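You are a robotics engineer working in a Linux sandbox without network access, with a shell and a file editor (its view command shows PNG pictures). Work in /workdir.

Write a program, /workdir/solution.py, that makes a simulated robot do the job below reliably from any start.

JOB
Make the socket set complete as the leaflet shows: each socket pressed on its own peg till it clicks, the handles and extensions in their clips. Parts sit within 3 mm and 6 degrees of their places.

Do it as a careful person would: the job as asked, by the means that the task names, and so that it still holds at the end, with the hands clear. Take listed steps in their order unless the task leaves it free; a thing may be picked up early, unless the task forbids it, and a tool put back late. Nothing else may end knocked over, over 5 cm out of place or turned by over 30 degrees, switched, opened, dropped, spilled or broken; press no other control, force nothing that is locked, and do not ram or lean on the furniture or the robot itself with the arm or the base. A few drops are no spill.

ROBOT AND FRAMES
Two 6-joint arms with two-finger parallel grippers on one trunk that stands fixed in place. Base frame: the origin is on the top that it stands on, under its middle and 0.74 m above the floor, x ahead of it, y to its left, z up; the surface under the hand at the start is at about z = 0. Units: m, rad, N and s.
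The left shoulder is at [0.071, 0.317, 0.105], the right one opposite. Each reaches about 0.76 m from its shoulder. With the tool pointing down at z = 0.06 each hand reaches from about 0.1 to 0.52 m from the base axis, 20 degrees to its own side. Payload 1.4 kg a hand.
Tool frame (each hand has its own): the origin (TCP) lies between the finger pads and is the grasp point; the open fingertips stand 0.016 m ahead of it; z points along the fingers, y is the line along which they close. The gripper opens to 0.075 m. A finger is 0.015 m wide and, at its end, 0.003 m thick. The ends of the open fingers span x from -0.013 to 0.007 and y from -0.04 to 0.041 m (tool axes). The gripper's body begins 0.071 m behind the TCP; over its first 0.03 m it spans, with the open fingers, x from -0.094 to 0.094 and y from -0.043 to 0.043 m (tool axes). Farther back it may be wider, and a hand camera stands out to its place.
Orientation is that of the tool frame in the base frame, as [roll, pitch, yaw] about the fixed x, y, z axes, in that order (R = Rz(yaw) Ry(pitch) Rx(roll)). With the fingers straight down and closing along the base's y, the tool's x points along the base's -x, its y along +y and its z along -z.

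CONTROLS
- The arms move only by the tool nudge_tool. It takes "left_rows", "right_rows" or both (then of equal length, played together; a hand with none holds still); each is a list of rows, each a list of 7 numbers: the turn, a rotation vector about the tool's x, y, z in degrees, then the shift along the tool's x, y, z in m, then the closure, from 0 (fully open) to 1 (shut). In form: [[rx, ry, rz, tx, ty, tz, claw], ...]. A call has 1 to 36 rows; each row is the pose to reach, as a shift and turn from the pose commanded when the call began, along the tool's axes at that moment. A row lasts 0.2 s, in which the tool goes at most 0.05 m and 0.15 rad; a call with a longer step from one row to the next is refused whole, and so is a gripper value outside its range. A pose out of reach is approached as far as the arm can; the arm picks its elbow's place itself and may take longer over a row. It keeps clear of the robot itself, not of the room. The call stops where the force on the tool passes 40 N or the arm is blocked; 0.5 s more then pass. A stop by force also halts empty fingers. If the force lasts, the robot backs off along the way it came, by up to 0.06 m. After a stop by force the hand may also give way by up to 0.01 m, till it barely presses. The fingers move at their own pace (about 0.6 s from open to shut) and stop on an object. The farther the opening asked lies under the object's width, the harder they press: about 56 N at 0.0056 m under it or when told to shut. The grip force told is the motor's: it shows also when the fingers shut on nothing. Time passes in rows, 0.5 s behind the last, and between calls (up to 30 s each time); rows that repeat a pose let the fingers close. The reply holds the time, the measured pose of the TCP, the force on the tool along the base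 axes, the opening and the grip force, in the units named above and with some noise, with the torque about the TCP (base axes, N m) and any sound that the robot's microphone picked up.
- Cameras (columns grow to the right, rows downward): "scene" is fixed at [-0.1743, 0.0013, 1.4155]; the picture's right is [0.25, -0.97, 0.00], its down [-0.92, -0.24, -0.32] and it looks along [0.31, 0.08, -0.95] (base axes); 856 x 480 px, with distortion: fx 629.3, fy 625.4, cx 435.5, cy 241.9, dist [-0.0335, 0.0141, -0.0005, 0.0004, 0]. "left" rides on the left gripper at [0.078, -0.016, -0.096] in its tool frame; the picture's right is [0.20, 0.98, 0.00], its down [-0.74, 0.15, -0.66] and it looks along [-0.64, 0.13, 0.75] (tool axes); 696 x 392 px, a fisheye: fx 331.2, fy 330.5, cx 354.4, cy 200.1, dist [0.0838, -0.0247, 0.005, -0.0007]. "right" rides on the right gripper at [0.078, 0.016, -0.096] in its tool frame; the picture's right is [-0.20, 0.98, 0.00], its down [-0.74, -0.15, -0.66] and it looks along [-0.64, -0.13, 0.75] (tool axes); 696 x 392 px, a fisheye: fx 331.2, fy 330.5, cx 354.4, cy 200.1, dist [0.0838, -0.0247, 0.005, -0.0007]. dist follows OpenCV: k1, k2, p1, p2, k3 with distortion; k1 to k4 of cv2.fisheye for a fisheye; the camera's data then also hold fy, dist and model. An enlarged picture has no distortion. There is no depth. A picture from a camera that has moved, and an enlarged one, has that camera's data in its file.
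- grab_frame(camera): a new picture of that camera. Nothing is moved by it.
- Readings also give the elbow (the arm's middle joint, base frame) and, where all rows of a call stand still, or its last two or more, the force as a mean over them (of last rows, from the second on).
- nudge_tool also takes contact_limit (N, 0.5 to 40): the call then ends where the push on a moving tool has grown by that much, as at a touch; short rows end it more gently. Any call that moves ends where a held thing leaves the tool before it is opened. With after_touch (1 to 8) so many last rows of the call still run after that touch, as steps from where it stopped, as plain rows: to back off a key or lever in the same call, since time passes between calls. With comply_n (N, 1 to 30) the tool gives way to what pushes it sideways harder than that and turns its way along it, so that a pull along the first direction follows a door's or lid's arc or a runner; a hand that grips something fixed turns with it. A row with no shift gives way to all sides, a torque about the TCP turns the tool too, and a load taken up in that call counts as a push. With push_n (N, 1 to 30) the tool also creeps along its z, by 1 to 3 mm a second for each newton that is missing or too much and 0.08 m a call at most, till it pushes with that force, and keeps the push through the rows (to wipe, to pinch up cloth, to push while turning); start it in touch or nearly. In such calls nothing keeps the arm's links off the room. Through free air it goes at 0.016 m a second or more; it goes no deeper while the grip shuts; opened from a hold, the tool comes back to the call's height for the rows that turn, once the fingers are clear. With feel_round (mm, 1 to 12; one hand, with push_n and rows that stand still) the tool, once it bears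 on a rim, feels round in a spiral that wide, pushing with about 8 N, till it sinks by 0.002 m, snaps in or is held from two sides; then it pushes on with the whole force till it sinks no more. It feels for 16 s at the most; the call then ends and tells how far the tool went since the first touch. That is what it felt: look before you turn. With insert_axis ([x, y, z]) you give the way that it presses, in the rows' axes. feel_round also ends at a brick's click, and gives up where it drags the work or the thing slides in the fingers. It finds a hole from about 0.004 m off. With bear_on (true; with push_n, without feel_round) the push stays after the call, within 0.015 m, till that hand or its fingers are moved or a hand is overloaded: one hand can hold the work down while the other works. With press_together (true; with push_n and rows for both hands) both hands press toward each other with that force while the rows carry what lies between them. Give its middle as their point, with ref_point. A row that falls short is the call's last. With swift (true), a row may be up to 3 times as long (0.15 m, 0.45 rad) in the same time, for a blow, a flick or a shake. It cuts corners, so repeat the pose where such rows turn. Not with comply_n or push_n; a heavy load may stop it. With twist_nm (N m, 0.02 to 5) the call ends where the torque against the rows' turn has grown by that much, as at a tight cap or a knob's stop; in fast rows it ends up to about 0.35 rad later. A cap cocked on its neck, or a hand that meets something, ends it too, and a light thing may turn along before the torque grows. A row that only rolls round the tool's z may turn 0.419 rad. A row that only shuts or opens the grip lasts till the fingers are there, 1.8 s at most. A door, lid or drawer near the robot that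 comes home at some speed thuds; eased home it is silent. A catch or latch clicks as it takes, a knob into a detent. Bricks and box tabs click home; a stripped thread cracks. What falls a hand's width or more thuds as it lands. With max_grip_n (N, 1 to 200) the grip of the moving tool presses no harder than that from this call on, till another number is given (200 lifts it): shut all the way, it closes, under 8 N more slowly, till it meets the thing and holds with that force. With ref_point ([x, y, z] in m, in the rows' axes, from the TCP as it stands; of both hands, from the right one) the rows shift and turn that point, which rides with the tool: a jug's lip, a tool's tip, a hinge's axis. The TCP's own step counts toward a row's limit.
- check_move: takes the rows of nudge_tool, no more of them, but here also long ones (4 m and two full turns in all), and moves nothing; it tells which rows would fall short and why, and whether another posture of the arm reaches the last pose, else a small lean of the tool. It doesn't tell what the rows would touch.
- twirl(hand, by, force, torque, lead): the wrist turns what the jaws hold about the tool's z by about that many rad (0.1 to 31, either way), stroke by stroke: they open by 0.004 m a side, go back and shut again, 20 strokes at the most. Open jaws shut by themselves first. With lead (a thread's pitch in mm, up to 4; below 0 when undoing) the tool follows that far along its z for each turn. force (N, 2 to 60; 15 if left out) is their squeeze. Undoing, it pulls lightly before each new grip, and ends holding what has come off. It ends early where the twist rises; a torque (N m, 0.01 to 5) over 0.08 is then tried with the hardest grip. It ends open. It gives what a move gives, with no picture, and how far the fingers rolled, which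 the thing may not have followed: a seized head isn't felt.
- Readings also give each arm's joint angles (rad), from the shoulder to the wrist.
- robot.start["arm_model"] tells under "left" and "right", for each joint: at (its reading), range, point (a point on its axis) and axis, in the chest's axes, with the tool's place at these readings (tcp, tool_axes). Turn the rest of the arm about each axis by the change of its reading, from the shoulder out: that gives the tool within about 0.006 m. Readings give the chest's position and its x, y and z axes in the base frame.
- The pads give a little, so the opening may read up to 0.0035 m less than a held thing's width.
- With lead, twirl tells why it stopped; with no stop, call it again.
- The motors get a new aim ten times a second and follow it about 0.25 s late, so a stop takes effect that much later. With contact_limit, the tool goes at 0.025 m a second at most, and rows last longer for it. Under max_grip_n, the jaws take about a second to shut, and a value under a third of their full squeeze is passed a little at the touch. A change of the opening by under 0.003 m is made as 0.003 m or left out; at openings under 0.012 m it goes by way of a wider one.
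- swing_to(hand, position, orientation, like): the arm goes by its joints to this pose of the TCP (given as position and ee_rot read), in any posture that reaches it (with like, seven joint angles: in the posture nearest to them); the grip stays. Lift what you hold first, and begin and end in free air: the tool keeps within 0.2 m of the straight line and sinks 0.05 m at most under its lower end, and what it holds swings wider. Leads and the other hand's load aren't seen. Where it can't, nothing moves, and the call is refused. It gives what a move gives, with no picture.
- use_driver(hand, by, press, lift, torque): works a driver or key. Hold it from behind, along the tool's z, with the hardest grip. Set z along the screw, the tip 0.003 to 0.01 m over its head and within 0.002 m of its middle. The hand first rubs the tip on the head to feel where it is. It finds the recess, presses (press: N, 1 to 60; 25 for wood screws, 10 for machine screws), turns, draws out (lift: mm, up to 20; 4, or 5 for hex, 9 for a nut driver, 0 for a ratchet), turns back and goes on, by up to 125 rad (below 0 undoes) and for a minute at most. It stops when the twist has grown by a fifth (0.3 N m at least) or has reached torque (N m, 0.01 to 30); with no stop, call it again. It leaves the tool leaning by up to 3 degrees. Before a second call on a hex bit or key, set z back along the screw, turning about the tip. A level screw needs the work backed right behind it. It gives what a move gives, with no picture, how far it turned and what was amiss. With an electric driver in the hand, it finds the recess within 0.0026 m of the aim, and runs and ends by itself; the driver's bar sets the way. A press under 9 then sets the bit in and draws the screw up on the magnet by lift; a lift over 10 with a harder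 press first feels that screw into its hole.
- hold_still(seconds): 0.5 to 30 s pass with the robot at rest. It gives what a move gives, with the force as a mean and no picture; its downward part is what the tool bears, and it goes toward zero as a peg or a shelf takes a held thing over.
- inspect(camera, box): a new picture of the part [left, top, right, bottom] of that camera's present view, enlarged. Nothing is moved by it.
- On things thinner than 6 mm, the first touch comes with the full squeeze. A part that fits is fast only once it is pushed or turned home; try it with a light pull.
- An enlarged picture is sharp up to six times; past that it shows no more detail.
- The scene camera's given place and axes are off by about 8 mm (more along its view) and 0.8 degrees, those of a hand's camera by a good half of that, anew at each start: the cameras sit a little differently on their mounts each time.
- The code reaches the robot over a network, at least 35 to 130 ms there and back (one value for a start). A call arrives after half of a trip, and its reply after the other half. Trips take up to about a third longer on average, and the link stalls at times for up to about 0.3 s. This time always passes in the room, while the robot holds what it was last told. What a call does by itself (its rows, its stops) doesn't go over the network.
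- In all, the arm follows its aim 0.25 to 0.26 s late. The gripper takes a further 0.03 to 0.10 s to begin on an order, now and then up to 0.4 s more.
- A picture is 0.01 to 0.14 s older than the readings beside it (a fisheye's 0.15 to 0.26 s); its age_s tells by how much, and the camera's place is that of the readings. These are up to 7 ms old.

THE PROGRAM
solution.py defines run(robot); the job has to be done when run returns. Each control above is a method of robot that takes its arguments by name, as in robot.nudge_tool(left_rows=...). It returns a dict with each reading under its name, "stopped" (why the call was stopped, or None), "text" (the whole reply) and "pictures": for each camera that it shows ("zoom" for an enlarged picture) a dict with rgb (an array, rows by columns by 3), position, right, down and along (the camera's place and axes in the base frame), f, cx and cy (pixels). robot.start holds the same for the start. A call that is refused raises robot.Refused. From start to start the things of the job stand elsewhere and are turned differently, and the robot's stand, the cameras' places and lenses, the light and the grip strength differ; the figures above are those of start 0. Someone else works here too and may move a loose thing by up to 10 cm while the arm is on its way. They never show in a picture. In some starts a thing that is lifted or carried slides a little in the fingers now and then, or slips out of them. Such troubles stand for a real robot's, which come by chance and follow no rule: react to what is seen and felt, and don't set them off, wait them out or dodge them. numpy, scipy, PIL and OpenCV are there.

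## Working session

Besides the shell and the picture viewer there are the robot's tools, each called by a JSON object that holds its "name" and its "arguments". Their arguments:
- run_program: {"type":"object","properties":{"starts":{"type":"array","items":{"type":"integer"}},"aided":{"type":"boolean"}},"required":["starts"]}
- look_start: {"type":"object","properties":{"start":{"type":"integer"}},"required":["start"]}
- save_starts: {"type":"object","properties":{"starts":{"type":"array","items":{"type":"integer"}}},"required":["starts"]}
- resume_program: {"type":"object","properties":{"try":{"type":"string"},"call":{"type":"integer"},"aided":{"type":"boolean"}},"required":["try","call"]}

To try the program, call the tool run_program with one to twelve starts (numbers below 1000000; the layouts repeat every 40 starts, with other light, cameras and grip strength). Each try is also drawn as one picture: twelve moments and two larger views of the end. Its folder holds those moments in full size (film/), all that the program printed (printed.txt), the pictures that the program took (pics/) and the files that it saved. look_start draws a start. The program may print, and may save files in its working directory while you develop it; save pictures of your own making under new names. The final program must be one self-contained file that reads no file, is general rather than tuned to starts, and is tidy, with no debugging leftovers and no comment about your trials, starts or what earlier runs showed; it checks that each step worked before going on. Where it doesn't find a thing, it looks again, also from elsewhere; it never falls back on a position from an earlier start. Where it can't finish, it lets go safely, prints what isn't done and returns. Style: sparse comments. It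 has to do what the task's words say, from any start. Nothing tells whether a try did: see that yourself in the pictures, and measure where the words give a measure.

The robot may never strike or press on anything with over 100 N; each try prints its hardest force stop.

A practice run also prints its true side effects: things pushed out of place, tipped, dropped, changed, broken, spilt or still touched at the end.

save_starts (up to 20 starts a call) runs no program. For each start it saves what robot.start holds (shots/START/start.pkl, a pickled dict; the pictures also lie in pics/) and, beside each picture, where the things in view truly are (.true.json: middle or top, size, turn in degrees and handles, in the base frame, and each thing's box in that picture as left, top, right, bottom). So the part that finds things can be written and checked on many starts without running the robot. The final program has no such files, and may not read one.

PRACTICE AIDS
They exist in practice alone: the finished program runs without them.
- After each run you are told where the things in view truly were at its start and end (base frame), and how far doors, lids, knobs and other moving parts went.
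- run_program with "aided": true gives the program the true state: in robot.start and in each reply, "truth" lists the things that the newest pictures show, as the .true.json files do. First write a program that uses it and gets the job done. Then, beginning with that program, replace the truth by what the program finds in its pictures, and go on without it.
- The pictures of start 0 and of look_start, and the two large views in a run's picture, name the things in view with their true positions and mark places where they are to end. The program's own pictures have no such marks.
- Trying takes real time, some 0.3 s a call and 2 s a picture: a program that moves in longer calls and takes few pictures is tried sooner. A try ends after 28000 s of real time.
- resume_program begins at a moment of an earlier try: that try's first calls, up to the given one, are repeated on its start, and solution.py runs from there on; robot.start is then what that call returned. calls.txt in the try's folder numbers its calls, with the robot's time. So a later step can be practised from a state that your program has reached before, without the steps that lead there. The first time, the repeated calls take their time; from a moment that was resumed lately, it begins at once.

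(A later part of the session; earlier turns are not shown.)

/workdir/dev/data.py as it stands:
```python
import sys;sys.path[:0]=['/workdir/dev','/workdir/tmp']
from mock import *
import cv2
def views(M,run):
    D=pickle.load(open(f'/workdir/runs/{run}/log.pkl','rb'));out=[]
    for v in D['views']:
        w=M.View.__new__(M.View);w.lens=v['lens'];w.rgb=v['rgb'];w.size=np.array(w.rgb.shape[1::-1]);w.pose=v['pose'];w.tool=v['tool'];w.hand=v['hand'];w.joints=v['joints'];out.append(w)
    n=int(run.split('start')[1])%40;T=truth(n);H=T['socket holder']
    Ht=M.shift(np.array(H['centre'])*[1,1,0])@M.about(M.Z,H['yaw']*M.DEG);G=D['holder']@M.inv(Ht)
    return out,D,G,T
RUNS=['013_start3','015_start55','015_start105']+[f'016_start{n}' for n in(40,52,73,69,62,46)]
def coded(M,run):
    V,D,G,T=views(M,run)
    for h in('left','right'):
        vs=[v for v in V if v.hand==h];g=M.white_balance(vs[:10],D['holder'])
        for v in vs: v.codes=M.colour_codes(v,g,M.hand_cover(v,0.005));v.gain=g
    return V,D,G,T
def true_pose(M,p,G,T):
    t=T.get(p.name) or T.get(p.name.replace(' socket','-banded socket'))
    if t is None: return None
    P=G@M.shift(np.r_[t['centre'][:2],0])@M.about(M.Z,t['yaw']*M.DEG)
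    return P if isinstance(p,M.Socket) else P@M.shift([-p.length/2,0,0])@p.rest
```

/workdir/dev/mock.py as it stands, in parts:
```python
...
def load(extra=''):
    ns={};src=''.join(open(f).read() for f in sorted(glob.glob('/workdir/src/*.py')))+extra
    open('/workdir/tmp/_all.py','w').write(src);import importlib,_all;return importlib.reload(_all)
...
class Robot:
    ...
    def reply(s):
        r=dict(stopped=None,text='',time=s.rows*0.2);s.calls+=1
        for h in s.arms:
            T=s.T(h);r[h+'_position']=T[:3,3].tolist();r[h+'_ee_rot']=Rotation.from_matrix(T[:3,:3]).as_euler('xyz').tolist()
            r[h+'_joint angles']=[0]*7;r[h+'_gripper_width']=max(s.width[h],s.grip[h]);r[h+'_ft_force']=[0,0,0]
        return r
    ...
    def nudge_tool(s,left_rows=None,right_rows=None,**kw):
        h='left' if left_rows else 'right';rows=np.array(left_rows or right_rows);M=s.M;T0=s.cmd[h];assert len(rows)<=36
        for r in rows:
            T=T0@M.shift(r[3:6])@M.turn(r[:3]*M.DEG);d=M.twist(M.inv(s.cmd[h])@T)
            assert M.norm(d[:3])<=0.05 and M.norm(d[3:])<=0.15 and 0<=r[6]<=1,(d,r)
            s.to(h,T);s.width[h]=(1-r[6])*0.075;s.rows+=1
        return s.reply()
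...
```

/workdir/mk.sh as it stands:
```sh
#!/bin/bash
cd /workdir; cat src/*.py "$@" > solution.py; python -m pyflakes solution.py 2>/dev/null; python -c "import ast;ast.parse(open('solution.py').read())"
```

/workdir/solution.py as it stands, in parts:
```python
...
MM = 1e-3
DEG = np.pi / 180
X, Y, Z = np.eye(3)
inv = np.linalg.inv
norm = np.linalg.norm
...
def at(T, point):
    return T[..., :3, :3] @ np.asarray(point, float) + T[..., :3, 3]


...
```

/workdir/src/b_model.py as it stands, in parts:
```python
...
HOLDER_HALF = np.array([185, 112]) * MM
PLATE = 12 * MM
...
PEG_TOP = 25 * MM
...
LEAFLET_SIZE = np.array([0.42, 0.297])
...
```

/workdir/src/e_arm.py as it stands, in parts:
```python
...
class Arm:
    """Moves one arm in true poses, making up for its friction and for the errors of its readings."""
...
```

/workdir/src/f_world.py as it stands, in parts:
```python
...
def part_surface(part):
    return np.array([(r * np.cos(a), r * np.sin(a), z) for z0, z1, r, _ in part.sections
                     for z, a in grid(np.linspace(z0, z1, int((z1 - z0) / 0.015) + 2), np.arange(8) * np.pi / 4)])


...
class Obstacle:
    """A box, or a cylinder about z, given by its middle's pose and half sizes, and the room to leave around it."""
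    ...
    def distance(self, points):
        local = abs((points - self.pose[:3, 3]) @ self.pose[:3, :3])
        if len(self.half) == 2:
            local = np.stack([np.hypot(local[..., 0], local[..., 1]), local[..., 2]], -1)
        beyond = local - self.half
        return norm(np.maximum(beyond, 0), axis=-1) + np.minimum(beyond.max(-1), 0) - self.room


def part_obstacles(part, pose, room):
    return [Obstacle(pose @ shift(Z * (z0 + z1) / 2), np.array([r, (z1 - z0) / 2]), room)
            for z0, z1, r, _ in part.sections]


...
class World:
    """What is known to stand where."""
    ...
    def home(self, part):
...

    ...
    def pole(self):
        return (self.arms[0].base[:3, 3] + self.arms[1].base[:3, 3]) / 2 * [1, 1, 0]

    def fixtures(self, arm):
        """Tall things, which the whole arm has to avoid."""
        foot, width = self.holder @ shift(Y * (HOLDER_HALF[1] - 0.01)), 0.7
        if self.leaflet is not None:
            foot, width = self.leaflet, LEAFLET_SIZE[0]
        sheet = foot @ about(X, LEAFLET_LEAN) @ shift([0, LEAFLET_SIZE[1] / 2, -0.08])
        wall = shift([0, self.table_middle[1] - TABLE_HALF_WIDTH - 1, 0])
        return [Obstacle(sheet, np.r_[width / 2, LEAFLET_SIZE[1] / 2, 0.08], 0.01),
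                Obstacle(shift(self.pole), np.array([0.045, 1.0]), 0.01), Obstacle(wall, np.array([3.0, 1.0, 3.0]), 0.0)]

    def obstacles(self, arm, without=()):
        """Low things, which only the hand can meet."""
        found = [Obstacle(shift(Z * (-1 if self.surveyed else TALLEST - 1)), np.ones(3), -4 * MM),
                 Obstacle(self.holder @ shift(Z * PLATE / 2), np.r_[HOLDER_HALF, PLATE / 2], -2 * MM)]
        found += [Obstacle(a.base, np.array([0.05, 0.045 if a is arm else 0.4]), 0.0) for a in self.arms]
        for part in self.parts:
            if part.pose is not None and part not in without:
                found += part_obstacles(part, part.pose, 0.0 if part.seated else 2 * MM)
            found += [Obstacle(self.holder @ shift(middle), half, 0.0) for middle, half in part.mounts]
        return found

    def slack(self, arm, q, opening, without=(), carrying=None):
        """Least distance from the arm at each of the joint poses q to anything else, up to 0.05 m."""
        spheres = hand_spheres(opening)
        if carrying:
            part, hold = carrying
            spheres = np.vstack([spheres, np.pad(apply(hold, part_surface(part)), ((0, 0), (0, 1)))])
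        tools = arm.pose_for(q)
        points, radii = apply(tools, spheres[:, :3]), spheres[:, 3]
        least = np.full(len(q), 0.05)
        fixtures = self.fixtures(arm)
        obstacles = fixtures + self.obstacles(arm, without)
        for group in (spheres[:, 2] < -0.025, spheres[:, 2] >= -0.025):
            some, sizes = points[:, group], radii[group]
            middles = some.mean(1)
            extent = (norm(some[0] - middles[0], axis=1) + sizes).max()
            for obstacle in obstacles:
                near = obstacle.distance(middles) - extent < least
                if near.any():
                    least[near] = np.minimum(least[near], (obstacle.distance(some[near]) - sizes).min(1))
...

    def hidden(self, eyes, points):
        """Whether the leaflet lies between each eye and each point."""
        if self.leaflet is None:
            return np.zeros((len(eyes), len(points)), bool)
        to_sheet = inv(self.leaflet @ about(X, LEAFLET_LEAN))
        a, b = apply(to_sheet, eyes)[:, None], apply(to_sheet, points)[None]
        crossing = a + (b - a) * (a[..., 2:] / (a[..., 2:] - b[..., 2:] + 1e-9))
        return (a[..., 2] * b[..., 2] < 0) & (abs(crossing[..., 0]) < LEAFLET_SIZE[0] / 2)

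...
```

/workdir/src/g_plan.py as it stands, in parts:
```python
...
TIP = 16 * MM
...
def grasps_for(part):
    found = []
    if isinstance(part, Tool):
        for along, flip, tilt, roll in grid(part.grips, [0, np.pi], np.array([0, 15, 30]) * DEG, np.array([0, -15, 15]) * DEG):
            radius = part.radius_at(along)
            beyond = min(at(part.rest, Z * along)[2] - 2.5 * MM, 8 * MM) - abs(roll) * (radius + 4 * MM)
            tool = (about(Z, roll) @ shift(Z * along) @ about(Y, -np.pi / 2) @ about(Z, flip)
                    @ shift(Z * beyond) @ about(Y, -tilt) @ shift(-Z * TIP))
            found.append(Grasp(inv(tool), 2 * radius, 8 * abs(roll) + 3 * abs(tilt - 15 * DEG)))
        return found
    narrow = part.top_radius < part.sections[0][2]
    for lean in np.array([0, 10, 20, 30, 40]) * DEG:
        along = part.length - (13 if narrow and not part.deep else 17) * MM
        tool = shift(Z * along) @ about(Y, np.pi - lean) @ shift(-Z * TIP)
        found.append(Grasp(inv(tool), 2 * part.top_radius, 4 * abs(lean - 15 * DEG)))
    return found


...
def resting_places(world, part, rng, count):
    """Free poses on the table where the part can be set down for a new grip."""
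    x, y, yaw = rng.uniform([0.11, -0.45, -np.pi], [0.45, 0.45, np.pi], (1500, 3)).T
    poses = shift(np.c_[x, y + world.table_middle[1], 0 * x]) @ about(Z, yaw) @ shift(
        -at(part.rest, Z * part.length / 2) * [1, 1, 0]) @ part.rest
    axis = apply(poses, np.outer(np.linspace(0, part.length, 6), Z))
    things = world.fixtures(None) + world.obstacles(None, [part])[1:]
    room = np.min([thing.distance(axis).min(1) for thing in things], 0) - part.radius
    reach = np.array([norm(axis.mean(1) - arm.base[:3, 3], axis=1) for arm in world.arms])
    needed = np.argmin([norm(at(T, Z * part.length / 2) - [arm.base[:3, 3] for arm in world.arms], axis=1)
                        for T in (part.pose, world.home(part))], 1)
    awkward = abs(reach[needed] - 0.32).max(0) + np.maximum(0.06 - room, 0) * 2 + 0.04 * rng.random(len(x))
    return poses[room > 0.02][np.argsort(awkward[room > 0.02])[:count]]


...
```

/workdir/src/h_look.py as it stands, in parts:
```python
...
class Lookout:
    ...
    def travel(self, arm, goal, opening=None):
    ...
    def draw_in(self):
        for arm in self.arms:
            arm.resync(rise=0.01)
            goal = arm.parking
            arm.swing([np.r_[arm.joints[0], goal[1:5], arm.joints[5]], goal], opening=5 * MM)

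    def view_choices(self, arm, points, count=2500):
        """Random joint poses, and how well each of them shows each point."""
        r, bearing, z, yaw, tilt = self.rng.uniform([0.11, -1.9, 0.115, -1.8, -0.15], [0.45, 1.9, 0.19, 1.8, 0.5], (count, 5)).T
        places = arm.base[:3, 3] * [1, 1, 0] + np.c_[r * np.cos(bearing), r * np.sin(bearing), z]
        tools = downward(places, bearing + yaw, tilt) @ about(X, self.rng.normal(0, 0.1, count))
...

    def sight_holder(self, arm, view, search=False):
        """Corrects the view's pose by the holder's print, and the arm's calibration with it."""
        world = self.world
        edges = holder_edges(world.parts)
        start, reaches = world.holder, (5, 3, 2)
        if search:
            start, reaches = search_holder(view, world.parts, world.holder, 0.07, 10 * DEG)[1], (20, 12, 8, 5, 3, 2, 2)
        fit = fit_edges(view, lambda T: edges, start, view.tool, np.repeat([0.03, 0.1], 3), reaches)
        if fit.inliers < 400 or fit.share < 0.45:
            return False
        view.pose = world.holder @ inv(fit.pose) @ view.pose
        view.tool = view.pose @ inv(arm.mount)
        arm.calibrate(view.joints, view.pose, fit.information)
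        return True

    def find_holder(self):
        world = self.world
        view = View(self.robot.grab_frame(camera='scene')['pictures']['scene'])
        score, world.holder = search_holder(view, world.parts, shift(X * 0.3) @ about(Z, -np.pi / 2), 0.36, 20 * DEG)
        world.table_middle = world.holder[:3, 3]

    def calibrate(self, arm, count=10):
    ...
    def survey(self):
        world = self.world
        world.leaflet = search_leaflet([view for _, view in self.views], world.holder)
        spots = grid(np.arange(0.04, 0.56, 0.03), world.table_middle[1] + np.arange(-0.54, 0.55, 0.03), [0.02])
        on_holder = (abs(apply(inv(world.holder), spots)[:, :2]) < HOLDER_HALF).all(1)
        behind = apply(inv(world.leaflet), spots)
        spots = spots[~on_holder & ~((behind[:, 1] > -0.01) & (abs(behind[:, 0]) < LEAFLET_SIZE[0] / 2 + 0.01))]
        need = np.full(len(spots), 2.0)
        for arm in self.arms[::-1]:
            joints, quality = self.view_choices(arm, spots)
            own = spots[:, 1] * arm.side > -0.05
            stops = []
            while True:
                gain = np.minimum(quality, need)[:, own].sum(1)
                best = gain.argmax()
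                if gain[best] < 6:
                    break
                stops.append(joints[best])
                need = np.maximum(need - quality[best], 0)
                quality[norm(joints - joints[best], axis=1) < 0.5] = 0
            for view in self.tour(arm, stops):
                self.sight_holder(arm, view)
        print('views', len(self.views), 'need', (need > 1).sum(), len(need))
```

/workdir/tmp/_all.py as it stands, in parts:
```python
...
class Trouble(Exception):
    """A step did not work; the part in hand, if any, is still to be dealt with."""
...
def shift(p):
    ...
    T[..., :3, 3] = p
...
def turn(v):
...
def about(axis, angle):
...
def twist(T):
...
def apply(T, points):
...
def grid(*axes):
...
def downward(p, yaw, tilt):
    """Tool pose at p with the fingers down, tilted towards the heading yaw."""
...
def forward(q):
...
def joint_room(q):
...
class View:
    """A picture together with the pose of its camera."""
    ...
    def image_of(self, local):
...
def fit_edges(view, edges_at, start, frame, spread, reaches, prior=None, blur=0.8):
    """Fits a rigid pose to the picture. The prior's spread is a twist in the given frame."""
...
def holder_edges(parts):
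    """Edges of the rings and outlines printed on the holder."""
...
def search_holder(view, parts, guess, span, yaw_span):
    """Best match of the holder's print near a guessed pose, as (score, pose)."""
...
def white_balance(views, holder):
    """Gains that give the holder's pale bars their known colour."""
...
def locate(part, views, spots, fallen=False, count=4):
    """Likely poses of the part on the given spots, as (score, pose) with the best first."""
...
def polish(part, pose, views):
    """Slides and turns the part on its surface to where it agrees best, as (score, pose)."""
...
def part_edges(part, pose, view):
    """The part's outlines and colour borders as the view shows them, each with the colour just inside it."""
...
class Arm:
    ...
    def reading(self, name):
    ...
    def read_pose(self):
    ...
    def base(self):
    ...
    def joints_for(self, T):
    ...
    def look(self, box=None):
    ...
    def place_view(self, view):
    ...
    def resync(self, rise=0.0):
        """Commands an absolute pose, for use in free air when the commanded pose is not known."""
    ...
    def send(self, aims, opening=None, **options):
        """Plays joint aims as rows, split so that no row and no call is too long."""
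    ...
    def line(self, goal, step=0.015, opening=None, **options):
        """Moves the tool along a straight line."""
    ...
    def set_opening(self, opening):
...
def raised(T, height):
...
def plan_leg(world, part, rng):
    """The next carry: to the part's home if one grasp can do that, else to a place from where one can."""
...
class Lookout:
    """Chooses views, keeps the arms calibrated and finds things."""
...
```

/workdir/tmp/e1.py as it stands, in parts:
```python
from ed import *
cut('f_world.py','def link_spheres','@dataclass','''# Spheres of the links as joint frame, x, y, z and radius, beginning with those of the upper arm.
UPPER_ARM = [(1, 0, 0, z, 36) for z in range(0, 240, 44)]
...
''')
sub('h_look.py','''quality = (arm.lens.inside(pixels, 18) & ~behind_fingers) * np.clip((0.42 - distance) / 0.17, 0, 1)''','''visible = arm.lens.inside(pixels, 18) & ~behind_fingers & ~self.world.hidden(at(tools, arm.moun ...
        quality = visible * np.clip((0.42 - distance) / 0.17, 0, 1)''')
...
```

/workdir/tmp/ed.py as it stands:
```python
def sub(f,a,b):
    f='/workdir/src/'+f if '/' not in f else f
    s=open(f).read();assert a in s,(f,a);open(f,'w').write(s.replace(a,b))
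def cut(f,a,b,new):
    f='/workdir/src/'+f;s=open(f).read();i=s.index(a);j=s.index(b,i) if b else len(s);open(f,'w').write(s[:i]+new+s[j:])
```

View /workdir/tmp/a.png

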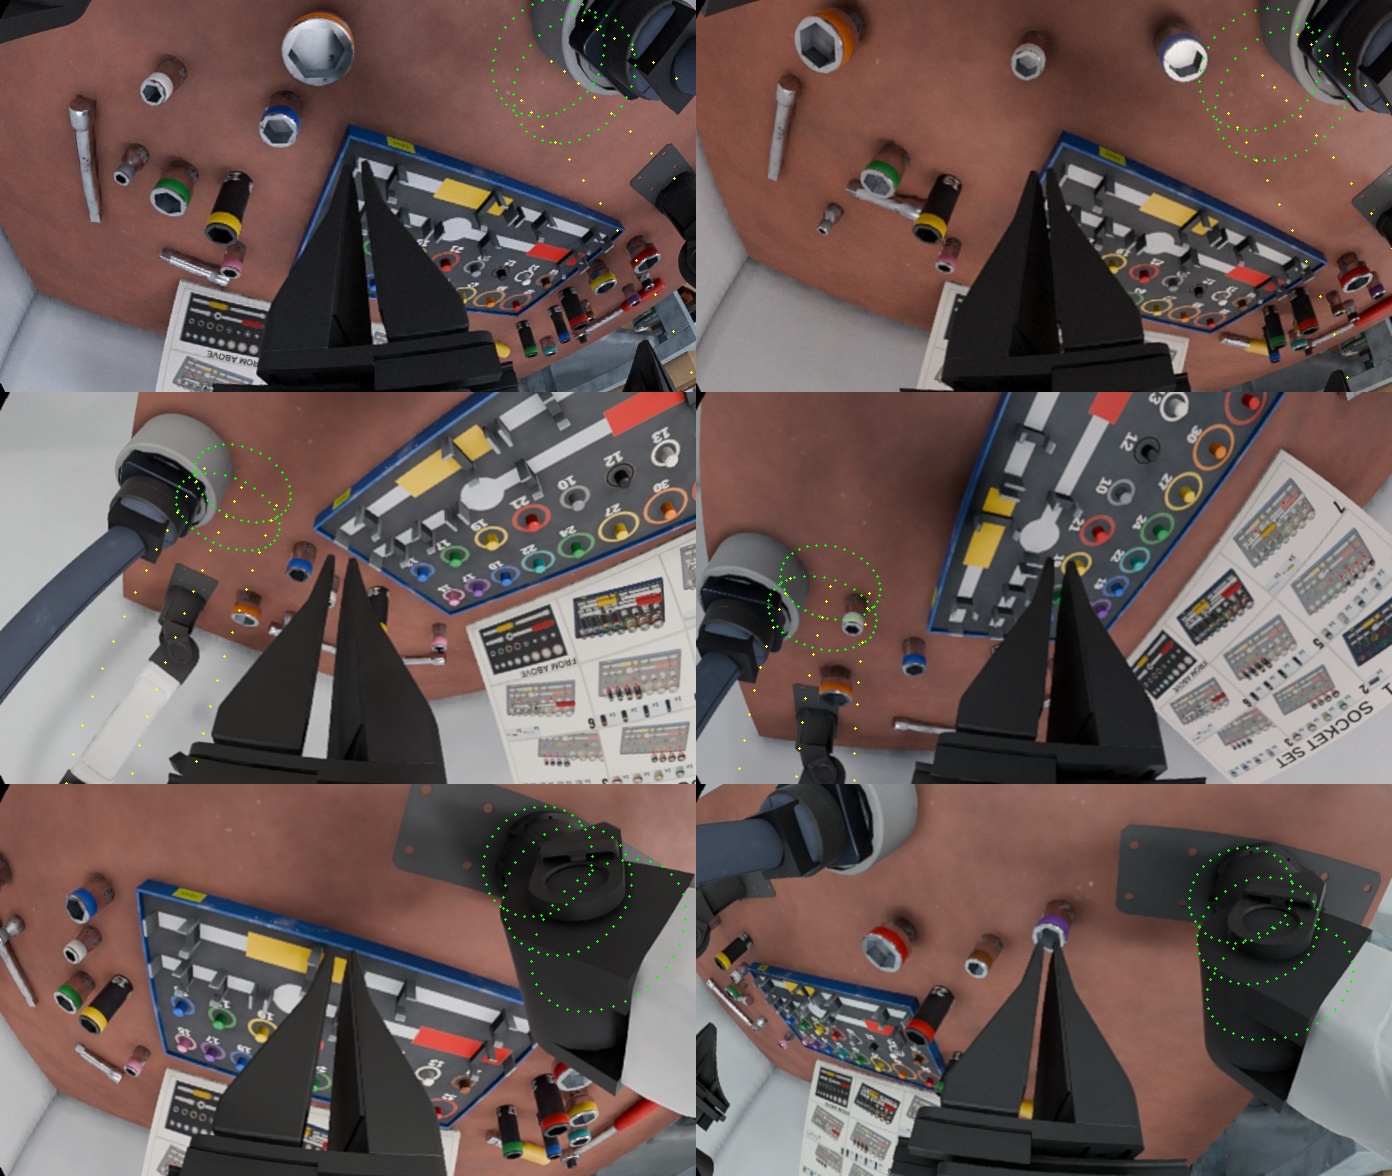

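```bash
cd /workdir; python - <<'E'
import sys;sys.path[:0]=['tmp']
from ed import *
sub('f_world.py',"return (self.arms[0].base[:3, 3] + self.arms[1].base[:3, 3]) / 2 * [1, 1, 0]","return np.mean([(a.base @ inv(a.read_base))[:3, 3] for a in self.arms], 0) * [1, 1, 0]")
sub('f_world.py',"        found += [Obstacle(a.base, np.array([0.05, 0.045 if a is arm else 0.4]), 0.0) for a in self.arms]\n","""        for a in self.arms:
            foot = shift(a.base[:3, 3] * [1, 1, 0])
            found += [Obstacle(a.base, np.array([0.058, 0.045]), 0.0), Obstacle(foot, np.array([0.038, 0.07]), 0.0),
                      Obstacle(foot, np.array([0.037, 0.102, 0.003]), -4 * MM)]
""")
sub('f_world.py','def fixtures(self, arm)','def fixtures(self)');sub('f_world.py','self.fixtures(arm)','self.fixtures()')
sub('f_world.py','def obstacles(self, arm, without=())','def obstacles(self, without=())');sub('f_world.py','self.obstacles(arm, without)','self.obstacles(without)')
sub('g_plan.py','world.fixtures(None) + world.obstacles(None, [part])','world.fixtures() + world.obstacles([part])')
sub('g_plan.py','np.array([0, 10, 20, 30, 40]) * DEG','np.array([-24, -12, 0, 10, 20, 30, 40]) * DEG')
sub('g_plan.py','@ about(Y, np.pi - lean) @ shift(-Z * TIP)','@ about(Y, np.pi - lean) @ shift([-6 * MM * min(lean, 0), 0, -TIP])')
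E
python tmp/t_plan.py 0 5 > tmp/o1.txt & sleep 1; python tmp/t_plan.py 5 9; wait; cat tmp/o1.txt
```

```text
016_start73 red:l13 ora:l13 yel:l14 gre:r13 tea:l15 blu:r14 pur:l14 pin:r14 bro:l15 whi:r11 bla:l15 gre:r15 dee:l15 dee:r14 dee:l15 dee:l15 rat:l12 sho:r5 spi:l11 lon:r11l6 13
016_start69 red:l14 ora:l11 yel:l14 gre:r14 tea:l14 blu:l14 pur:l14 pin:r14 bro:l14 whi:r3l15 bla:l15 gre:l15 dee:l15 dee:r15 dee:l15 dee:l15 rat:l11 sho:r5 spi:l8l12 lon:r11l10 20
016_start62 red:l13 ora:r14 yel:r14 gre:r14 tea:l15r14 blu:r13 pur:r12 pin:r13 bro:l15 whi:r15 bla:l10 gre:r15 dee:r15 dee:r14 dee:r14 dee:r13 rat:l11 sho:r2 spi:l13r9 lon:r9r11 11
016_start46 red:l14 ora:r10 yel:l14 gre:r14 tea:l13 blu:r14 pur:l7 pin:r13 bro:l14 whi:r13 bla:l14 gre:r15 dee:r15 dee:r14 dee:l13 dee:l13 rat:l12 sho:r10r4 spi:l10 lon:r11l8 12
013_start3 red:r15 ora:r14 yel:r14 gre:r14 tea:r12 blu:r14 pur:r12 pin:r14 bro:r15 whi:r15 bla:l14 gre:r15 dee:r15 dee:r14 dee:r14 dee:r15 rat:l8 sho:r4 spi:l12r11 lon:r6 11
015_start55 red:r15 ora:r14 yel:r14 gre:r14 tea:r12 blu:r14 pur:r14 pin:r14 bro:r4 whi:r15 bla:r14 gre:r15 dee:r15 dee:r14 dee:r12 dee:r15 rat:l12r11 sho:r5 spi:l5r11 lon:r9r9 13
015_start105 red:r15 ora:r14 yel:r14 gre:r14 tea:r12 blu:r14 pur:r13 pin:r14 bro:r15 whi:r15 bla:r14 gre:r15 dee:r15 dee:r14 dee:r14 dee:r15 rat:l8 sho:r4 spi:r8 lon:r6 10
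016_start40 red:l15 ora:l9 yel:l14 gre:l14 tea:l14 blu:r15 pur:l14 pin:r14 bro:l14 whi:l15 bla:l15 gre:r11 dee:l15 dee:r15 dee:l15 dee:l15 rat:l10 sho:r5 spi:l12l12 lon:r11l11 13
016_start52 red:l9 ora:r11l14 yel:l14 gre:r14 tea:l14 blu:r12 pur:l14 pin:r14 bro:l14 whi:l14 bla:l15 gre:r15 dee:l14 dee:r14 dee:l15 dee:l15 rat:l11 sho:r5 spi:l12 lon:r10l8 14
```

```bash
cd /workdir; python - <<'E'
import sys;sys.path[:0]=['tmp']
from ed import *
sub('h_look.py',"        print('views', len(self.views), 'need', (need > 1).sum(), len(need))\n",'''        for arm in self.arms:
            arm.gain = arm.gain * white_balance([view for a, view in self.views if a is arm], world.holder)
        views = [arm.place_view(view) for arm, view in self.views]
        for part in sorted(world.parts, key=lambda p: (-p.length, -p.radius)):
            found = locate(part, views, world.free_spots(), count=2)
            if found and found[0][0] > 0.35:
                part.pose = found[0][1]
        world.surveyed = all(part.pose is not None for part in world.parts)
''')
sub('f_world.py','    def hidden(self','''    def free_spots(self, without=()):
        """Points of the table on which nothing is known to stand."""
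        spots = grid(np.arange(-0.03, 0.66, 0.004), self.table_middle[1] + np.arange(-0.6, 0.6, 0.004), [0])
        free = (abs(apply(inv(self.holder), spots)[:, :2]) > HOLDER_HALF).any(1)
        free &= (abs(apply(inv(self.leaflet), spots)[:, :2] - [0, 0.09]) > [LEAFLET_SIZE[0] / 2, 0.09]).any(1)
        for part in self.parts:
            if part.pose is not None and not part.seated and part not in without:
                for thing in part_obstacles(part, part.pose, 6 * MM):
                    free &= thing.distance(spots + Z * thing.pose[2, 3]) > 0
        return spots[free]

    def hidden(self''')
cut('h_look.py','    def sight_holder','    def find_holder','''    def sight_holder(self, arm, view, search=False):
        """Corrects the view's pose by the holder's print, and the arm's calibration with it."""
        world = self.world
        edges = holder_edges(world.parts)
        start, reaches = world.holder, (5, 3, 2)
        if search:
            start, reaches = search_holder(view, world.parts, world.holder, 0.07, 10 * DEG)[1], (20, 12, 8, 5, 3, 2, 2)
        fit = fit_edges(view, lambda T: edges, start, view.tool, np.repeat([0.03, 0.1], 3), reaches)
        view.fit = fit
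        if fit.inliers < 300 or fit.share < 0.45:
            return False
        view.pose = world.holder @ inv(fit.pose) @ view.pose
        view.tool = view.pose @ inv(arm.mount)
        arm.calibrate(view.joints, view.pose, fit.information)
        return True

''')
open('src/i_job.py','w').write('''# ---------------------------------------------------------------- the job

def aligned(actual, wanted, along):
    """The smallest motion that brings a part's axis, and the point so far along it, to where they are wanted."""
    swing = np.cross(actual[:3, 2], wanted[:3, 2])
    return shift(at(wanted, Z * along)) @ turn(swing) @ shift(-at(actual, Z * along))


class Job(Lookout):
    def pick(self, part, leg):
        arm = leg.arm
        self.travel(arm, arm.joints_for(raised(leg.source, HOVER)), leg.grasp.width + TAKING_SPARE)
        planned = part.pose
        score, pose = polish(part, planned, [arm.look()])
        note('pick', part.name, arm.hand, score, (pose - planned)[:3, 3] / MM)
        if score < 0.3:
            raise Trouble(f'the {part.name} is not where it was')
        part.pose = pose
        arm.line(pose @ inv(planned) @ leg.source)
        arm.set_opening(0)
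        width = arm.reading('gripper_width')
        hold = inv(arm.pose) @ pose
        note('  width', (width - leg.grasp.width) / MM, (hold - leg.grasp.hold)[:3, 3] / MM)
        if abs(width + 1.2 * MM - leg.grasp.width) > 4 * MM:
            raise Trouble(f'missed the {part.name}')
        along = at(inv(hold), Z * TIP)[2]
        centred = hold.copy()
        centred[1, 2:] = 0, 0
        arm.held, arm.hold = part, aligned(hold, centred, along) @ hold
        arm.line(raised(arm.pose, HOVER))

    def measure_hold(self, arm):
        part = arm.held
        pixels = arm.lens.image_of(apply(inv(arm.mount) @ arm.hold, part_surface(part)))
        view = arm.look(np.r_[np.maximum(pixels.min(0) - 15, 0), np.minimum(pixels.max(0) + 15, arm.lens.size)])
        fit = fit_edges(view, lambda T: part_edges(part, T, view), view.tool @ arm.hold, view.tool @ shift(Z * 0.008),
                        np.array([3 * MM, 1 * MM, 2 * MM, 0.01, 0.08, 0.01]), (24, 12, 6, 4), blur=1.2)
        hold = inv(view.tool) @ fit.pose
        note('  hold', fit.inliers, fit.share, twist(hold @ inv(arm.hold))[3:] / DEG, (hold - arm.hold)[:3, 3] / MM)
        if isinstance(part, Socket):
            arm.hold = hold

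    def line_up(self, arm, wanted, along, tolerance, tries):
        """Brings the held part to the wanted pose by sight; gives the tool pose for it and the miss that is left."""
        for attempt in range(tries + 1):
            view = arm.look()
            ok = self.sight_holder(arm, view)
            actual = view.tool @ arm.hold
            goal = aligned(actual, wanted, along) @ arm.pose
            miss = at(actual, Z * along) - at(wanted, Z * along)
            note('  line', ok, view.fit.inliers, view.fit.share, miss / MM, (view.tool - arm.pose)[:3, 3] / MM)
            if norm(miss[:2]) < tolerance or attempt == tries:
                return goal, miss
            arm.line(goal)

    def release(self, arm, width):
        arm.set_opening(width + LEAVING_SPARE)
        arm.held = None
        arm.line(raised(arm.pose, HOVER))

    def set_down(self, part, leg):
        arm = leg.arm
        self.travel(arm, arm.joints_for(raised(leg.target, HOVER)))
        self.measure_hold(arm)
        arm.line(raised(aligned(arm.pose @ arm.hold, leg.rest, part.length / 2) @ arm.pose, -1.5 * MM))
        part.pose = leg.rest
        self.release(arm, leg.grasp.width + TAKING_SPARE - LEAVING_SPARE)


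''')
E
cat > dev/dbg.py <<'E'
import pickle,time,traceback,os,re
LOG=[];SHOW=False;NOTES=open('notes.txt','w');CALLS=[0]
def note(*a,show=False):
    s=' '.join(x if isinstance(x,str) else str(np.round(x,2 if np.ndim(x)==0 else 1).tolist()) for x in a)
    NOTES.write(f'{CALLS[0]} {s}\n');NOTES.flush()
    if show: print(s)
class Counted:
    def __init__(s,r): s._r=r
    def __getattr__(s,k):
        v=getattr(s._r,k)
        if k in('start','Refused'): return v
        def f(**kw):
            CALLS[0]+=1;r=v(**kw)
            t=r['text'];heard=[l for l in t.split('\n') if re.search('click|thud|sound|heard|slid|left the|feel|felt|sank|touch|stop',l)]
            if heard and k not in('grab_frame','inspect'): note('    TEXT',k,' | '.join(heard)[:600])
            return r
        return f
_look=Arm.look
def _l(self,box=None):
    v=_look(self,box)
    LOG.append(dict(call=CALLS[0],hand=self.hand,png=cv2.imencode('.png',v.rgb)[1],lens=v.lens,pose=v.pose,tool=v.tool,joints=v.joints,gain=v.gain,opening=v.opening,
        held=self.held and self.held.name,hold=self.hold,zoom=box is not None,holder=JOB[0].world.holder if JOB else None,parts={p.name:(p.pose,p.seated) for p in JOB[0].world.parts} if JOB else None))
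    return v
Arm.look=_l
JOB=[]
def checkpoint(job,name):
    r=job.robot;job.robot=None;V=job.views;job.views=[]
    st=dict(arms=[{k:v for k,v in a.__dict__.items() if k not in('robot','reply','lens','held')}|dict(lens=dict(a.lens.__dict__,rgb=None),held=a.held and a.held.name) for a in job.arms],
        world={k:v for k,v in job.world.__dict__.items() if k not in('arms','parts')},parts={p.name:(p.pose,p.seated) for p in job.world.parts},calls=CALLS[0])
    job.robot=r;job.views=V;pickle.dump(st,open(f'ck_{CALLS[0]}.pkl','wb'));note('CHECKPOINT',name,str(CALLS[0]))
def restore(robot,path):
    st=pickle.load(open(path,'rb'));job=Job.__new__(Job);job.robot=robot;job.arms=[];job.rng=np.random.default_rng(1);job.views=[]
    for d in st['arms']:
        a=Arm.__new__(Arm);a.__dict__.update(d);l=View.__new__(View);l.__dict__.update(d['lens']);a.lens=l;a.robot=robot;a.reply=robot.start;job.arms.append(a)
    job.world=World(job.arms);job.world.__dict__.update(st['world']);CALLS[0]=st['calls']
    for p in job.world.parts:
        p.pose,p.seated=st['parts'][p.name]
        for a in job.arms:
            if a.held==p.name: a.held=p
    JOB[:]=[job];return job
def save(): pickle.dump(LOG,open('log.pkl','wb'))
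E
cat > dev/x1.py <<'E'
def seat(job,part,leg,mode):
    arm=leg.arm;w=job.world;home=w.home(part)
    job.travel(arm,arm.joints_for(raised(leg.target,HOVER)))
    job.measure_hold(arm)
    sock=isinstance(part,Socket);gap=(PEG_TOP-PLATE+4*MM) if sock else 0.024
    along=0 if sock else part.length/2
    wanted=raised(home,gap)
    arm.line(aligned(arm.pose@arm.hold,wanted,along)@arm.pose)
    goal,miss=job.line_up(arm,wanted,along,1.0*MM,2)
    def state(tag):
        a=arm.pose@arm.hold;note('  '+tag,(at(a,Z*along)-at(home,Z*along))/MM,np.arccos(min(1,a[:3,2]@home[:3,2]))/DEG,arm.reading('ft_force'),arm.reading('gripper_width')/MM)
    if mode==0:
        arm.line(raised(goal,-gap+2*MM),step=0.005);state('down')
        for d in(6,14):
            q=arm.joints_for(raised(goal,-gap-d*MM));arm.send([q+np.sign(q-arm.joints)*arm.FRICTION*[0,1,0,0,0,0]]*3);state(f'push{d}')
        arm.send([arm.joints]*2);state('relax')
    else:
        arm.line(raised(goal,-6*MM),step=0.005);state('down')
        down=(-Z@arm.read_pose()[:3,:3]).tolist()
        kw=dict(feel_round=3) if mode==2 else {}
        arm.reply=job.robot.nudge_tool(**{arm.hand+'_rows':[[0,0,0,0,0,0,1]]*8},push_n=22,insert_axis=down,**kw);state('push');note('    FULL',arm.reply['text'][:300].replace('\n','|'))
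        arm.resync();state('relax')
    job.measure_hold(arm);state('seen')
    a=arm.pose@arm.hold
    if at(a,Z*along)[2]-at(home,Z*along)[2]>5*MM and sock:
        arm.line(raised(arm.pose,HOVER));return False
    part.pose,part.seated=home,True
    job.release(arm,leg.grasp.width);arm.look();return True
def run(robot):
    t=time.time();robot=Counted(robot)
    try:
        job=Job(robot);JOB.append(job);job.draw_in();job.find_holder()
        for a in job.arms: job.calibrate(a)
        job.survey();checkpoint(job,'survey');w=job.world
        for k,part in enumerate(w.parts):
            while not part.seated:
                leg=plan_leg(w,part,job.rng);job.pick(part,leg)
                if leg.rest is not None: job.set_down(part,leg);continue
                note('  mode',k%3)
                for j in range(3):
                    if seat(job,part,leg,(k+j)%3 if k<16 else k%2): break
                else: raise Trouble('gave up')
            checkpoint(job,part.name)
    except Exception: print(traceback.format_exc()[-500:])
    save();print('real',time.time()-t)
E
./mk.sh dev/dbg.py dev/x1.py
```

```text
(no output)
```

{"name": "run_program", "arguments": {"starts": [73], "aided": true}}

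```text
start 73: the program ran to its end; ended at 214 s after 110 calls; force stops 0; side effects: none; picture: runs/017_start73/film.png
truly, at the start (base frame, m): socket holder middle [0.267, 0.081, 0.018], turned -85.0 degrees; ratchet handle middle [0.305, 0.546, 0.017], turned 2.0 degrees; short extension middle [0.426, -0.207, 0.01], turned -97.0 degrees; long extension middle [0.312, -0.335, 0.009], turned 0.0 degrees; spinner handle middle [0.483, 0.327, 0.013], turned -108.0 degrees; red-banded socket middle [0.154, 0.337, 0.021], turned -78.0 degrees; orange-banded socket middle [0.115, -0.16, 0.021], turned 26.0 degrees; yellow-banded socket middle [0.221, 0.313, 0.021], turned 80.0 degrees; green-banded socket middle [0.281, -0.234, 0.021], turned 95.0 degrees; teal-banded socket middle [0.453, 0.485, 0.019], turned -106.0 degrees; blue-banded socket middle [0.178, -0.164, 0.019], turned -95.0 degrees; purple-banded socket middle [0.24, 0.48, 0.019], turned -5.0 degrees; pink-banded socket middle [0.371, -0.164, 0.019], turned 126.0 degrees; brown-banded socket middle [0.309, 0.415, 0.019], turned -20.0 degrees; white-banded socket middle [0.181, -0.256, 0.019], turned -55.0 degrees; black-banded socket middle [0.196, 0.447, 0.019], turned 127.0 degrees
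truly, at the end (base frame, m): socket holder middle [0.267, 0.081, 0.018], turned -85.0 degrees; ratchet handle middle [0.305, 0.546, 0.017], turned 2.0 degrees; short extension middle [0.426, -0.207, 0.01], turned -97.0 degrees; long extension middle [0.312, -0.335, 0.009], turned 0.0 degrees; spinner handle middle [0.483, 0.327, 0.013], turned -108.0 degrees; red-banded socket middle [0.201, 0.384, 0.021], turned -90.0 degrees; orange-banded socket middle [0.115, -0.16, 0.021], turned 26.0 degrees; yellow-banded socket middle [0.221, 0.313, 0.021], turned 80.0 degrees; green-banded socket middle [0.281, -0.234, 0.021], turned 95.0 degrees; teal-banded socket middle [0.453, 0.485, 0.019], turned -106.0 degrees; blue-banded socket middle [0.178, -0.164, 0.019], turned -95.0 degrees; purple-banded socket middle [0.24, 0.48, 0.019], turned -5.0 degrees; pink-banded socket middle [0.371, -0.164, 0.019], turned 126.0 degrees; brown-banded socket middle [0.309, 0.415, 0.019], turned -20.0 degrees; white-banded socket middle [0.181, -0.256, 0.019], turned -55.0 degrees; black-banded socket middle [0.196, 0.447, 0.019], turned 127.0 degrees
th[1:], opening)
    ~~~~~~~~~~~^^^^^^^^^^^^^^^^^^^
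  File "solution.py", line 743, in follow
    self.send(aims + aims[-1:], opening, **options)
    ~~~~~~~~~^^^^^^^^^^^^^^^^^^^^^^^^^^^^^^^^^^^^^^
  File "solution.py", line 733, in send
    raise Trouble(f'the {self.hand} arm stopped: {self.reply["stopped"] or "short of its aim"}')
<run_path>.Trouble: the left arm stopped: stopped in row 12 (left hand): the arm was blocked (arm near the robot's body); the commanded pose is now the measured one

real 95.2421944141388
```

```bash
cd /workdir; cat runs/017_start73/notes.txt; tail -3 runs/017_start73/calls.txt | cut -c1-300; cat > dev/x2.py <<'E'
def run(robot):
    L=Lookout(robot);L.draw_in();arm=L.arms[0];rng=np.random.default_rng(0);out=[]
    while len(out)<500:
        if len(out)%2:
            r,b=rng.uniform([0.06,-2.0],[0.2,2.0]);p=arm.base[:3,3]*[1,1,0]+[r*np.cos(b),r*np.sin(b),0]
        else:
            p=rng.uniform([0.0,-0.14,0],[0.16,0.14,0]);b=np.arctan2(*(p-arm.base[:3,3])[1::-1])
        T=downward(p+Z*rng.uniform(0.025,0.13),b+rng.uniform(-2,2),rng.uniform(-0.45,0.6));q=arm.joints_for(T)
        if joint_room(q)<0.05: continue
        lift=q.copy();lift[1:5]=(arm.parking+[0,.2,-.4,.2,0,0])[1:5]
        path=np.vstack([np.linspace(arm.aim,lift,5)[1:],np.linspace(lift,q,9)[1:]])
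        mv=twist(inv(forward(arm.aim))@forward(path));rows=np.c_[mv[:,3:]/DEG,mv[:,:3],np.full(len(mv),0.5)]
        try: t=robot.check_move(left_rows=rows.tolist())['text']
        except robot.Refused as e: t='REF '+str(e)
        out.append((path,t))
    import pickle;pickle.dump(out,open('probe.pkl','wb'))
E
./mk.sh dev/x2.py
```

```text
109 CHECKPOINT survey 109
110     TEXT nudge_tool stops so far: 1 | stopped in row 12 (left hand): the arm was blocked (arm near the robot's body); the commanded pose is now the measured one
108 191.9 s nudge_tool
109 192.0 s grab_frame
110 213.6 s nudge_tool
```

{"name": "run_program", "arguments": {"starts": [73], "aided": true}}

```text
start 73: the program ran to its end; ended at 30 s after 504 calls; force stops 0; side effects: none; picture: runs/018_start73/film.png
truly, at the start (base frame, m): socket holder middle [0.267, 0.081, 0.018], turned -85.0 degrees; ratchet handle middle [0.305, 0.546, 0.017], turned 2.0 degrees; short extension middle [0.426, -0.207, 0.01], turned -97.0 degrees; long extension middle [0.312, -0.335, 0.009], turned 0.0 degrees; spinner handle middle [0.483, 0.327, 0.013], turned -108.0 degrees; red-banded socket middle [0.154, 0.337, 0.021], turned -78.0 degrees; orange-banded socket middle [0.115, -0.16, 0.021], turned 26.0 degrees; yellow-banded socket middle [0.221, 0.313, 0.021], turned 80.0 degrees; green-banded socket middle [0.281, -0.234, 0.021], turned 95.0 degrees; teal-banded socket middle [0.453, 0.485, 0.019], turned -106.0 degrees; blue-banded socket middle [0.178, -0.164, 0.019], turned -95.0 degrees; purple-banded socket middle [0.24, 0.48, 0.019], turned -5.0 degrees; pink-banded socket middle [0.371, -0.164, 0.019], turned 126.0 degrees; brown-banded socket middle [0.309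, 0.415, 0.019], turned -20.0 degrees; white-banded socket middle [0.181, -0.256, 0.019], turned -55.0 degrees; black-banded socket middle [0.196, 0.447, 0.019], turned 127.0 degrees
truly, at the end (base frame, m): socket holder middle [0.267, 0.081, 0.018], turned -85.0 degrees; ratchet handle middle [0.305, 0.546, 0.017], turned 2.0 degrees; short extension middle [0.426, -0.207, 0.01], turned -97.0 degrees; long extension middle [0.312, -0.335, 0.009], turned 0.0 degrees; spinner handle middle [0.483, 0.327, 0.013], turned -108.0 degrees; red-banded socket middle [0.154, 0.337, 0.021], turned -78.0 degrees; orange-banded socket middle [0.115, -0.16, 0.021], turned 26.0 degrees; yellow-banded socket middle [0.221, 0.313, 0.021], turned 80.0 degrees; green-banded socket middle [0.281, -0.234, 0.021], turned 95.0 degrees; teal-banded socket middle [0.453, 0.485, 0.019], turned -106.0 degrees; blue-banded socket middle [0.178, -0.164, 0.019], turned -95.0 degrees; purple-banded socket middle [0.24, 0.48, 0.019], turned -5.0 degrees; pink-banded socket middle [0.371, -0.164, 0.019], turned 126.0 degrees; brown-banded socket middle [0.309, 0.415, 0.019], turned -20.0 degrees; white-banded socket middle [0.181, -0.256, 0.019], turned -55.0 degrees; black-banded socket middle [0.196, 0.447, 0.019], turned 127.0 degrees
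```

```bash
cd /workdir; python - <<'E'
import pickle,re,collections
o=pickle.load(open('runs/018_start73/probe.pkl','rb'))
c=collections.Counter(re.sub(r'-?[\d.]+','#',t)[:420] for _,t in o)
for k,n in c.most_common(7): print(n,k)
print([t for _,t in o if 'body' in t][0])
E
```

```text
175 left hand would fall short: row #, #, # (row #: joint # at its end (# is at the shoulder); short by # m and # rad; another posture of the arm reaches the last pose)
79 left hand would fall short: row #, #, #, # (row #: joint # at its end (# is at the shoulder); short by # m and # rad; another posture of the arm reaches the last pose)
47 left hand would fall short: row #, # (row #: joint # at its end (# is at the shoulder); short by # m and # rad; another posture of the arm reaches the last pose)
31 left hand would fall short: row #, #, #, #, # (row #: joint # at its end (# is at the shoulder); short by # m and # rad; another posture of the arm reaches the last pose)
25 left hand would fall short: row #, #, #, #, #, #, #, #, #, # (row #: joint # at its end (# is at the shoulder); short by # m and # rad; another posture of the arm reaches the last pose)
20 left hand would fall short: row #, #, #, #, # (row #: joint # at its end (# is at the shoulder); short by # m and # rad; no clear posture reaches the last pose from here)
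18 left hand would fall short: row #, #, #, #, # (row #: joint # at its end (# is at the shoulder); short by # m and # rad; no clear posture reaches the last pose from here; it does with the tool turned by [#, #, #] rad about the base axes)Traceback (most recent call last):
  File "<stdin>", line 5, in <module>
IndexError: list index out of range
```

```bash
cd /workdir; python - <<'E'
import pickle,re,collections,numpy as np
o=pickle.load(open('runs/018_start73/probe.pkl','rb'))
for p,t in o[:3]: print(np.round(p[[3,-1]],2),t)
c=collections.Counter(re.sub(r'-?[\d.]+','#',(re.search(r'\(row \d+: ([^;]*)',t) or [0,t])[1])[:420] for _,t in o);print(c)
E
sed -i 's/lift=q.copy();lift\[1:5\]=.*/lift=q.copy();lift[1:5]=inverse(downward([0.22,0,0.05],0,0.1))[1:5]/; s/len(out)<500/len(out)<900/' dev/x2.py; ./mk.sh dev/x2.py
```

```text
[[-1.57 -0.11  1.55  1.63  0.   -1.34]
 [-1.57  0.35  1.81  0.87 -0.5  -1.34]] left hand would fall short: row 3, 4, 6, 7, 8, 9, 10, 11, 12 (row 3: joint 4 at its end (1 is at the shoulder); short by 0.078 m and 0.052 rad; another posture of the arm reaches the last pose)
[[ 0.75 -0.11  1.55  1.63  0.   -1.93]
 [ 0.75 -0.43  2.32  1.39 -0.38 -1.93]] left hand would fall short: row 3, 4, 5, 6, 7 (row 3: joint 4 at its end (1 is at the shoulder); short by 0.041 m and 0.541 rad; another posture of the arm reaches the last pose)
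[[-1.7  -0.11  1.55  1.63  0.    1.45]
 [-1.7  -0.28  2.15  1.22  0.45  1.45]] left hand would fall short: row 3, 4, 5, 7, 8, 9, 10, 11, 12 (row 3: joint 4 at its end (1 is at the shoulder); short by 0.074 m and 0.646 rad; another posture of the arm reaches the last pose)
Counter({'joint # at its end (# is at the shoulder)': 500})
```

{"name": "run_program", "arguments": {"starts": [73], "aided": true}}

```text
start 73: the program ran to its end; ended at 48 s after 904 calls; force stops 0; side effects: none; picture: runs/019_start73/film.png
truly, at the start (base frame, m): socket holder middle [0.267, 0.081, 0.018], turned -85.0 degrees; ratchet handle middle [0.305, 0.546, 0.017], turned 2.0 degrees; short extension middle [0.426, -0.207, 0.01], turned -97.0 degrees; long extension middle [0.312, -0.335, 0.009], turned 0.0 degrees; spinner handle middle [0.483, 0.327, 0.013], turned -108.0 degrees; red-banded socket middle [0.154, 0.337, 0.021], turned -78.0 degrees; orange-banded socket middle [0.115, -0.16, 0.021], turned 26.0 degrees; yellow-banded socket middle [0.221, 0.313, 0.021], turned 80.0 degrees; green-banded socket middle [0.281, -0.234, 0.021], turned 95.0 degrees; teal-banded socket middle [0.453, 0.485, 0.019], turned -106.0 degrees; blue-banded socket middle [0.178, -0.164, 0.019], turned -95.0 degrees; purple-banded socket middle [0.24, 0.48, 0.019], turned -5.0 degrees; pink-banded socket middle [0.371, -0.164, 0.019], turned 126.0 degrees; brown-banded socket middle [0.309, 0.415, 0.019], turned -20.0 degrees; white-banded socket middle [0.181, -0.256, 0.019], turned -55.0 degrees; black-banded socket middle [0.196, 0.447, 0.019], turned 127.0 degrees
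truly, at the end (base frame, m): socket holder middle [0.267, 0.081, 0.018], turned -85.0 degrees; ratchet handle middle [0.305, 0.546, 0.017], turned 2.0 degrees; short extension middle [0.426, -0.207, 0.01], turned -97.0 degrees; long extension middle [0.312, -0.335, 0.009], turned 0.0 degrees; spinner handle middle [0.483, 0.327, 0.013], turned -108.0 degrees; red-banded socket middle [0.154, 0.337, 0.021], turned -78.0 degrees; orange-banded socket middle [0.115, -0.16, 0.021], turned 26.0 degrees; yellow-banded socket middle [0.221, 0.313, 0.021], turned 80.0 degrees; green-banded socket middle [0.281, -0.234, 0.021], turned 95.0 degrees; teal-banded socket middle [0.453, 0.485, 0.019], turned -106.0 degrees; blue-banded socket middle [0.178, -0.164, 0.019], turned -95.0 degrees; purple-banded socket middle [0.24, 0.48, 0.019], turned -5.0 degrees; pink-banded socket middle [0.371, -0.164, 0.019], turned 126.0 degrees; brown-banded socket middle [0.309, 0.415, 0.019], turned -20.0 degrees; white-banded socket middle [0.181, -0.256, 0.019], turned -55.0 degrees; black-banded socket middle [0.196, 0.447, 0.019], turned 127.0 degrees
```

```bash
cd /workdir; python - <<'E'
import pickle,re,collections,numpy as np
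o=pickle.load(open('runs/019_start73/probe.pkl','rb'))
c=collections.Counter(re.sub(r'-?[\d.]+','#',(re.search(r'\(row \d+: ([^;]*)',t) or [0,t])[1])[:420] for _,t in o);print(c)
for p,t in o[:6]: print(np.round(p[-1],2),t)
E
```

```text
Counter({'every row is in reach': 576, "the arm would meet the robot's body": 283, 'joint # at its end (# is at the shoulder)': 34, 'joint #, # at its end (# is at the shoulder)': 7})
[-1.57  0.35  1.81  0.87 -0.5  -1.34] left hand would fall short: row 6, 7, 8, 9, 10, 11, 12 (row 6: the arm would meet the robot's body; short by 0.006 m and 0.017 rad; another posture of the arm reaches the last pose)
[ 0.75 -0.43  2.32  1.39 -0.38 -1.93] every row is in reach
[-1.7  -0.28  2.15  1.22  0.45  1.45] left hand would fall short: row 6 (row 6: the arm would meet the robot's body; short by 0.012 m and 5.655 rad; another posture of the arm reaches the last pose)
[-1.5  -0.46  2.49  1.24 -0.3   1.17] every row is in reach
[-1.35 -0.02  2.06  1.08  0.31  1.49] every row is in reach
[-1.09 -0.46  2.38  1.41 -0.5  -1.94] every row is in reach
```

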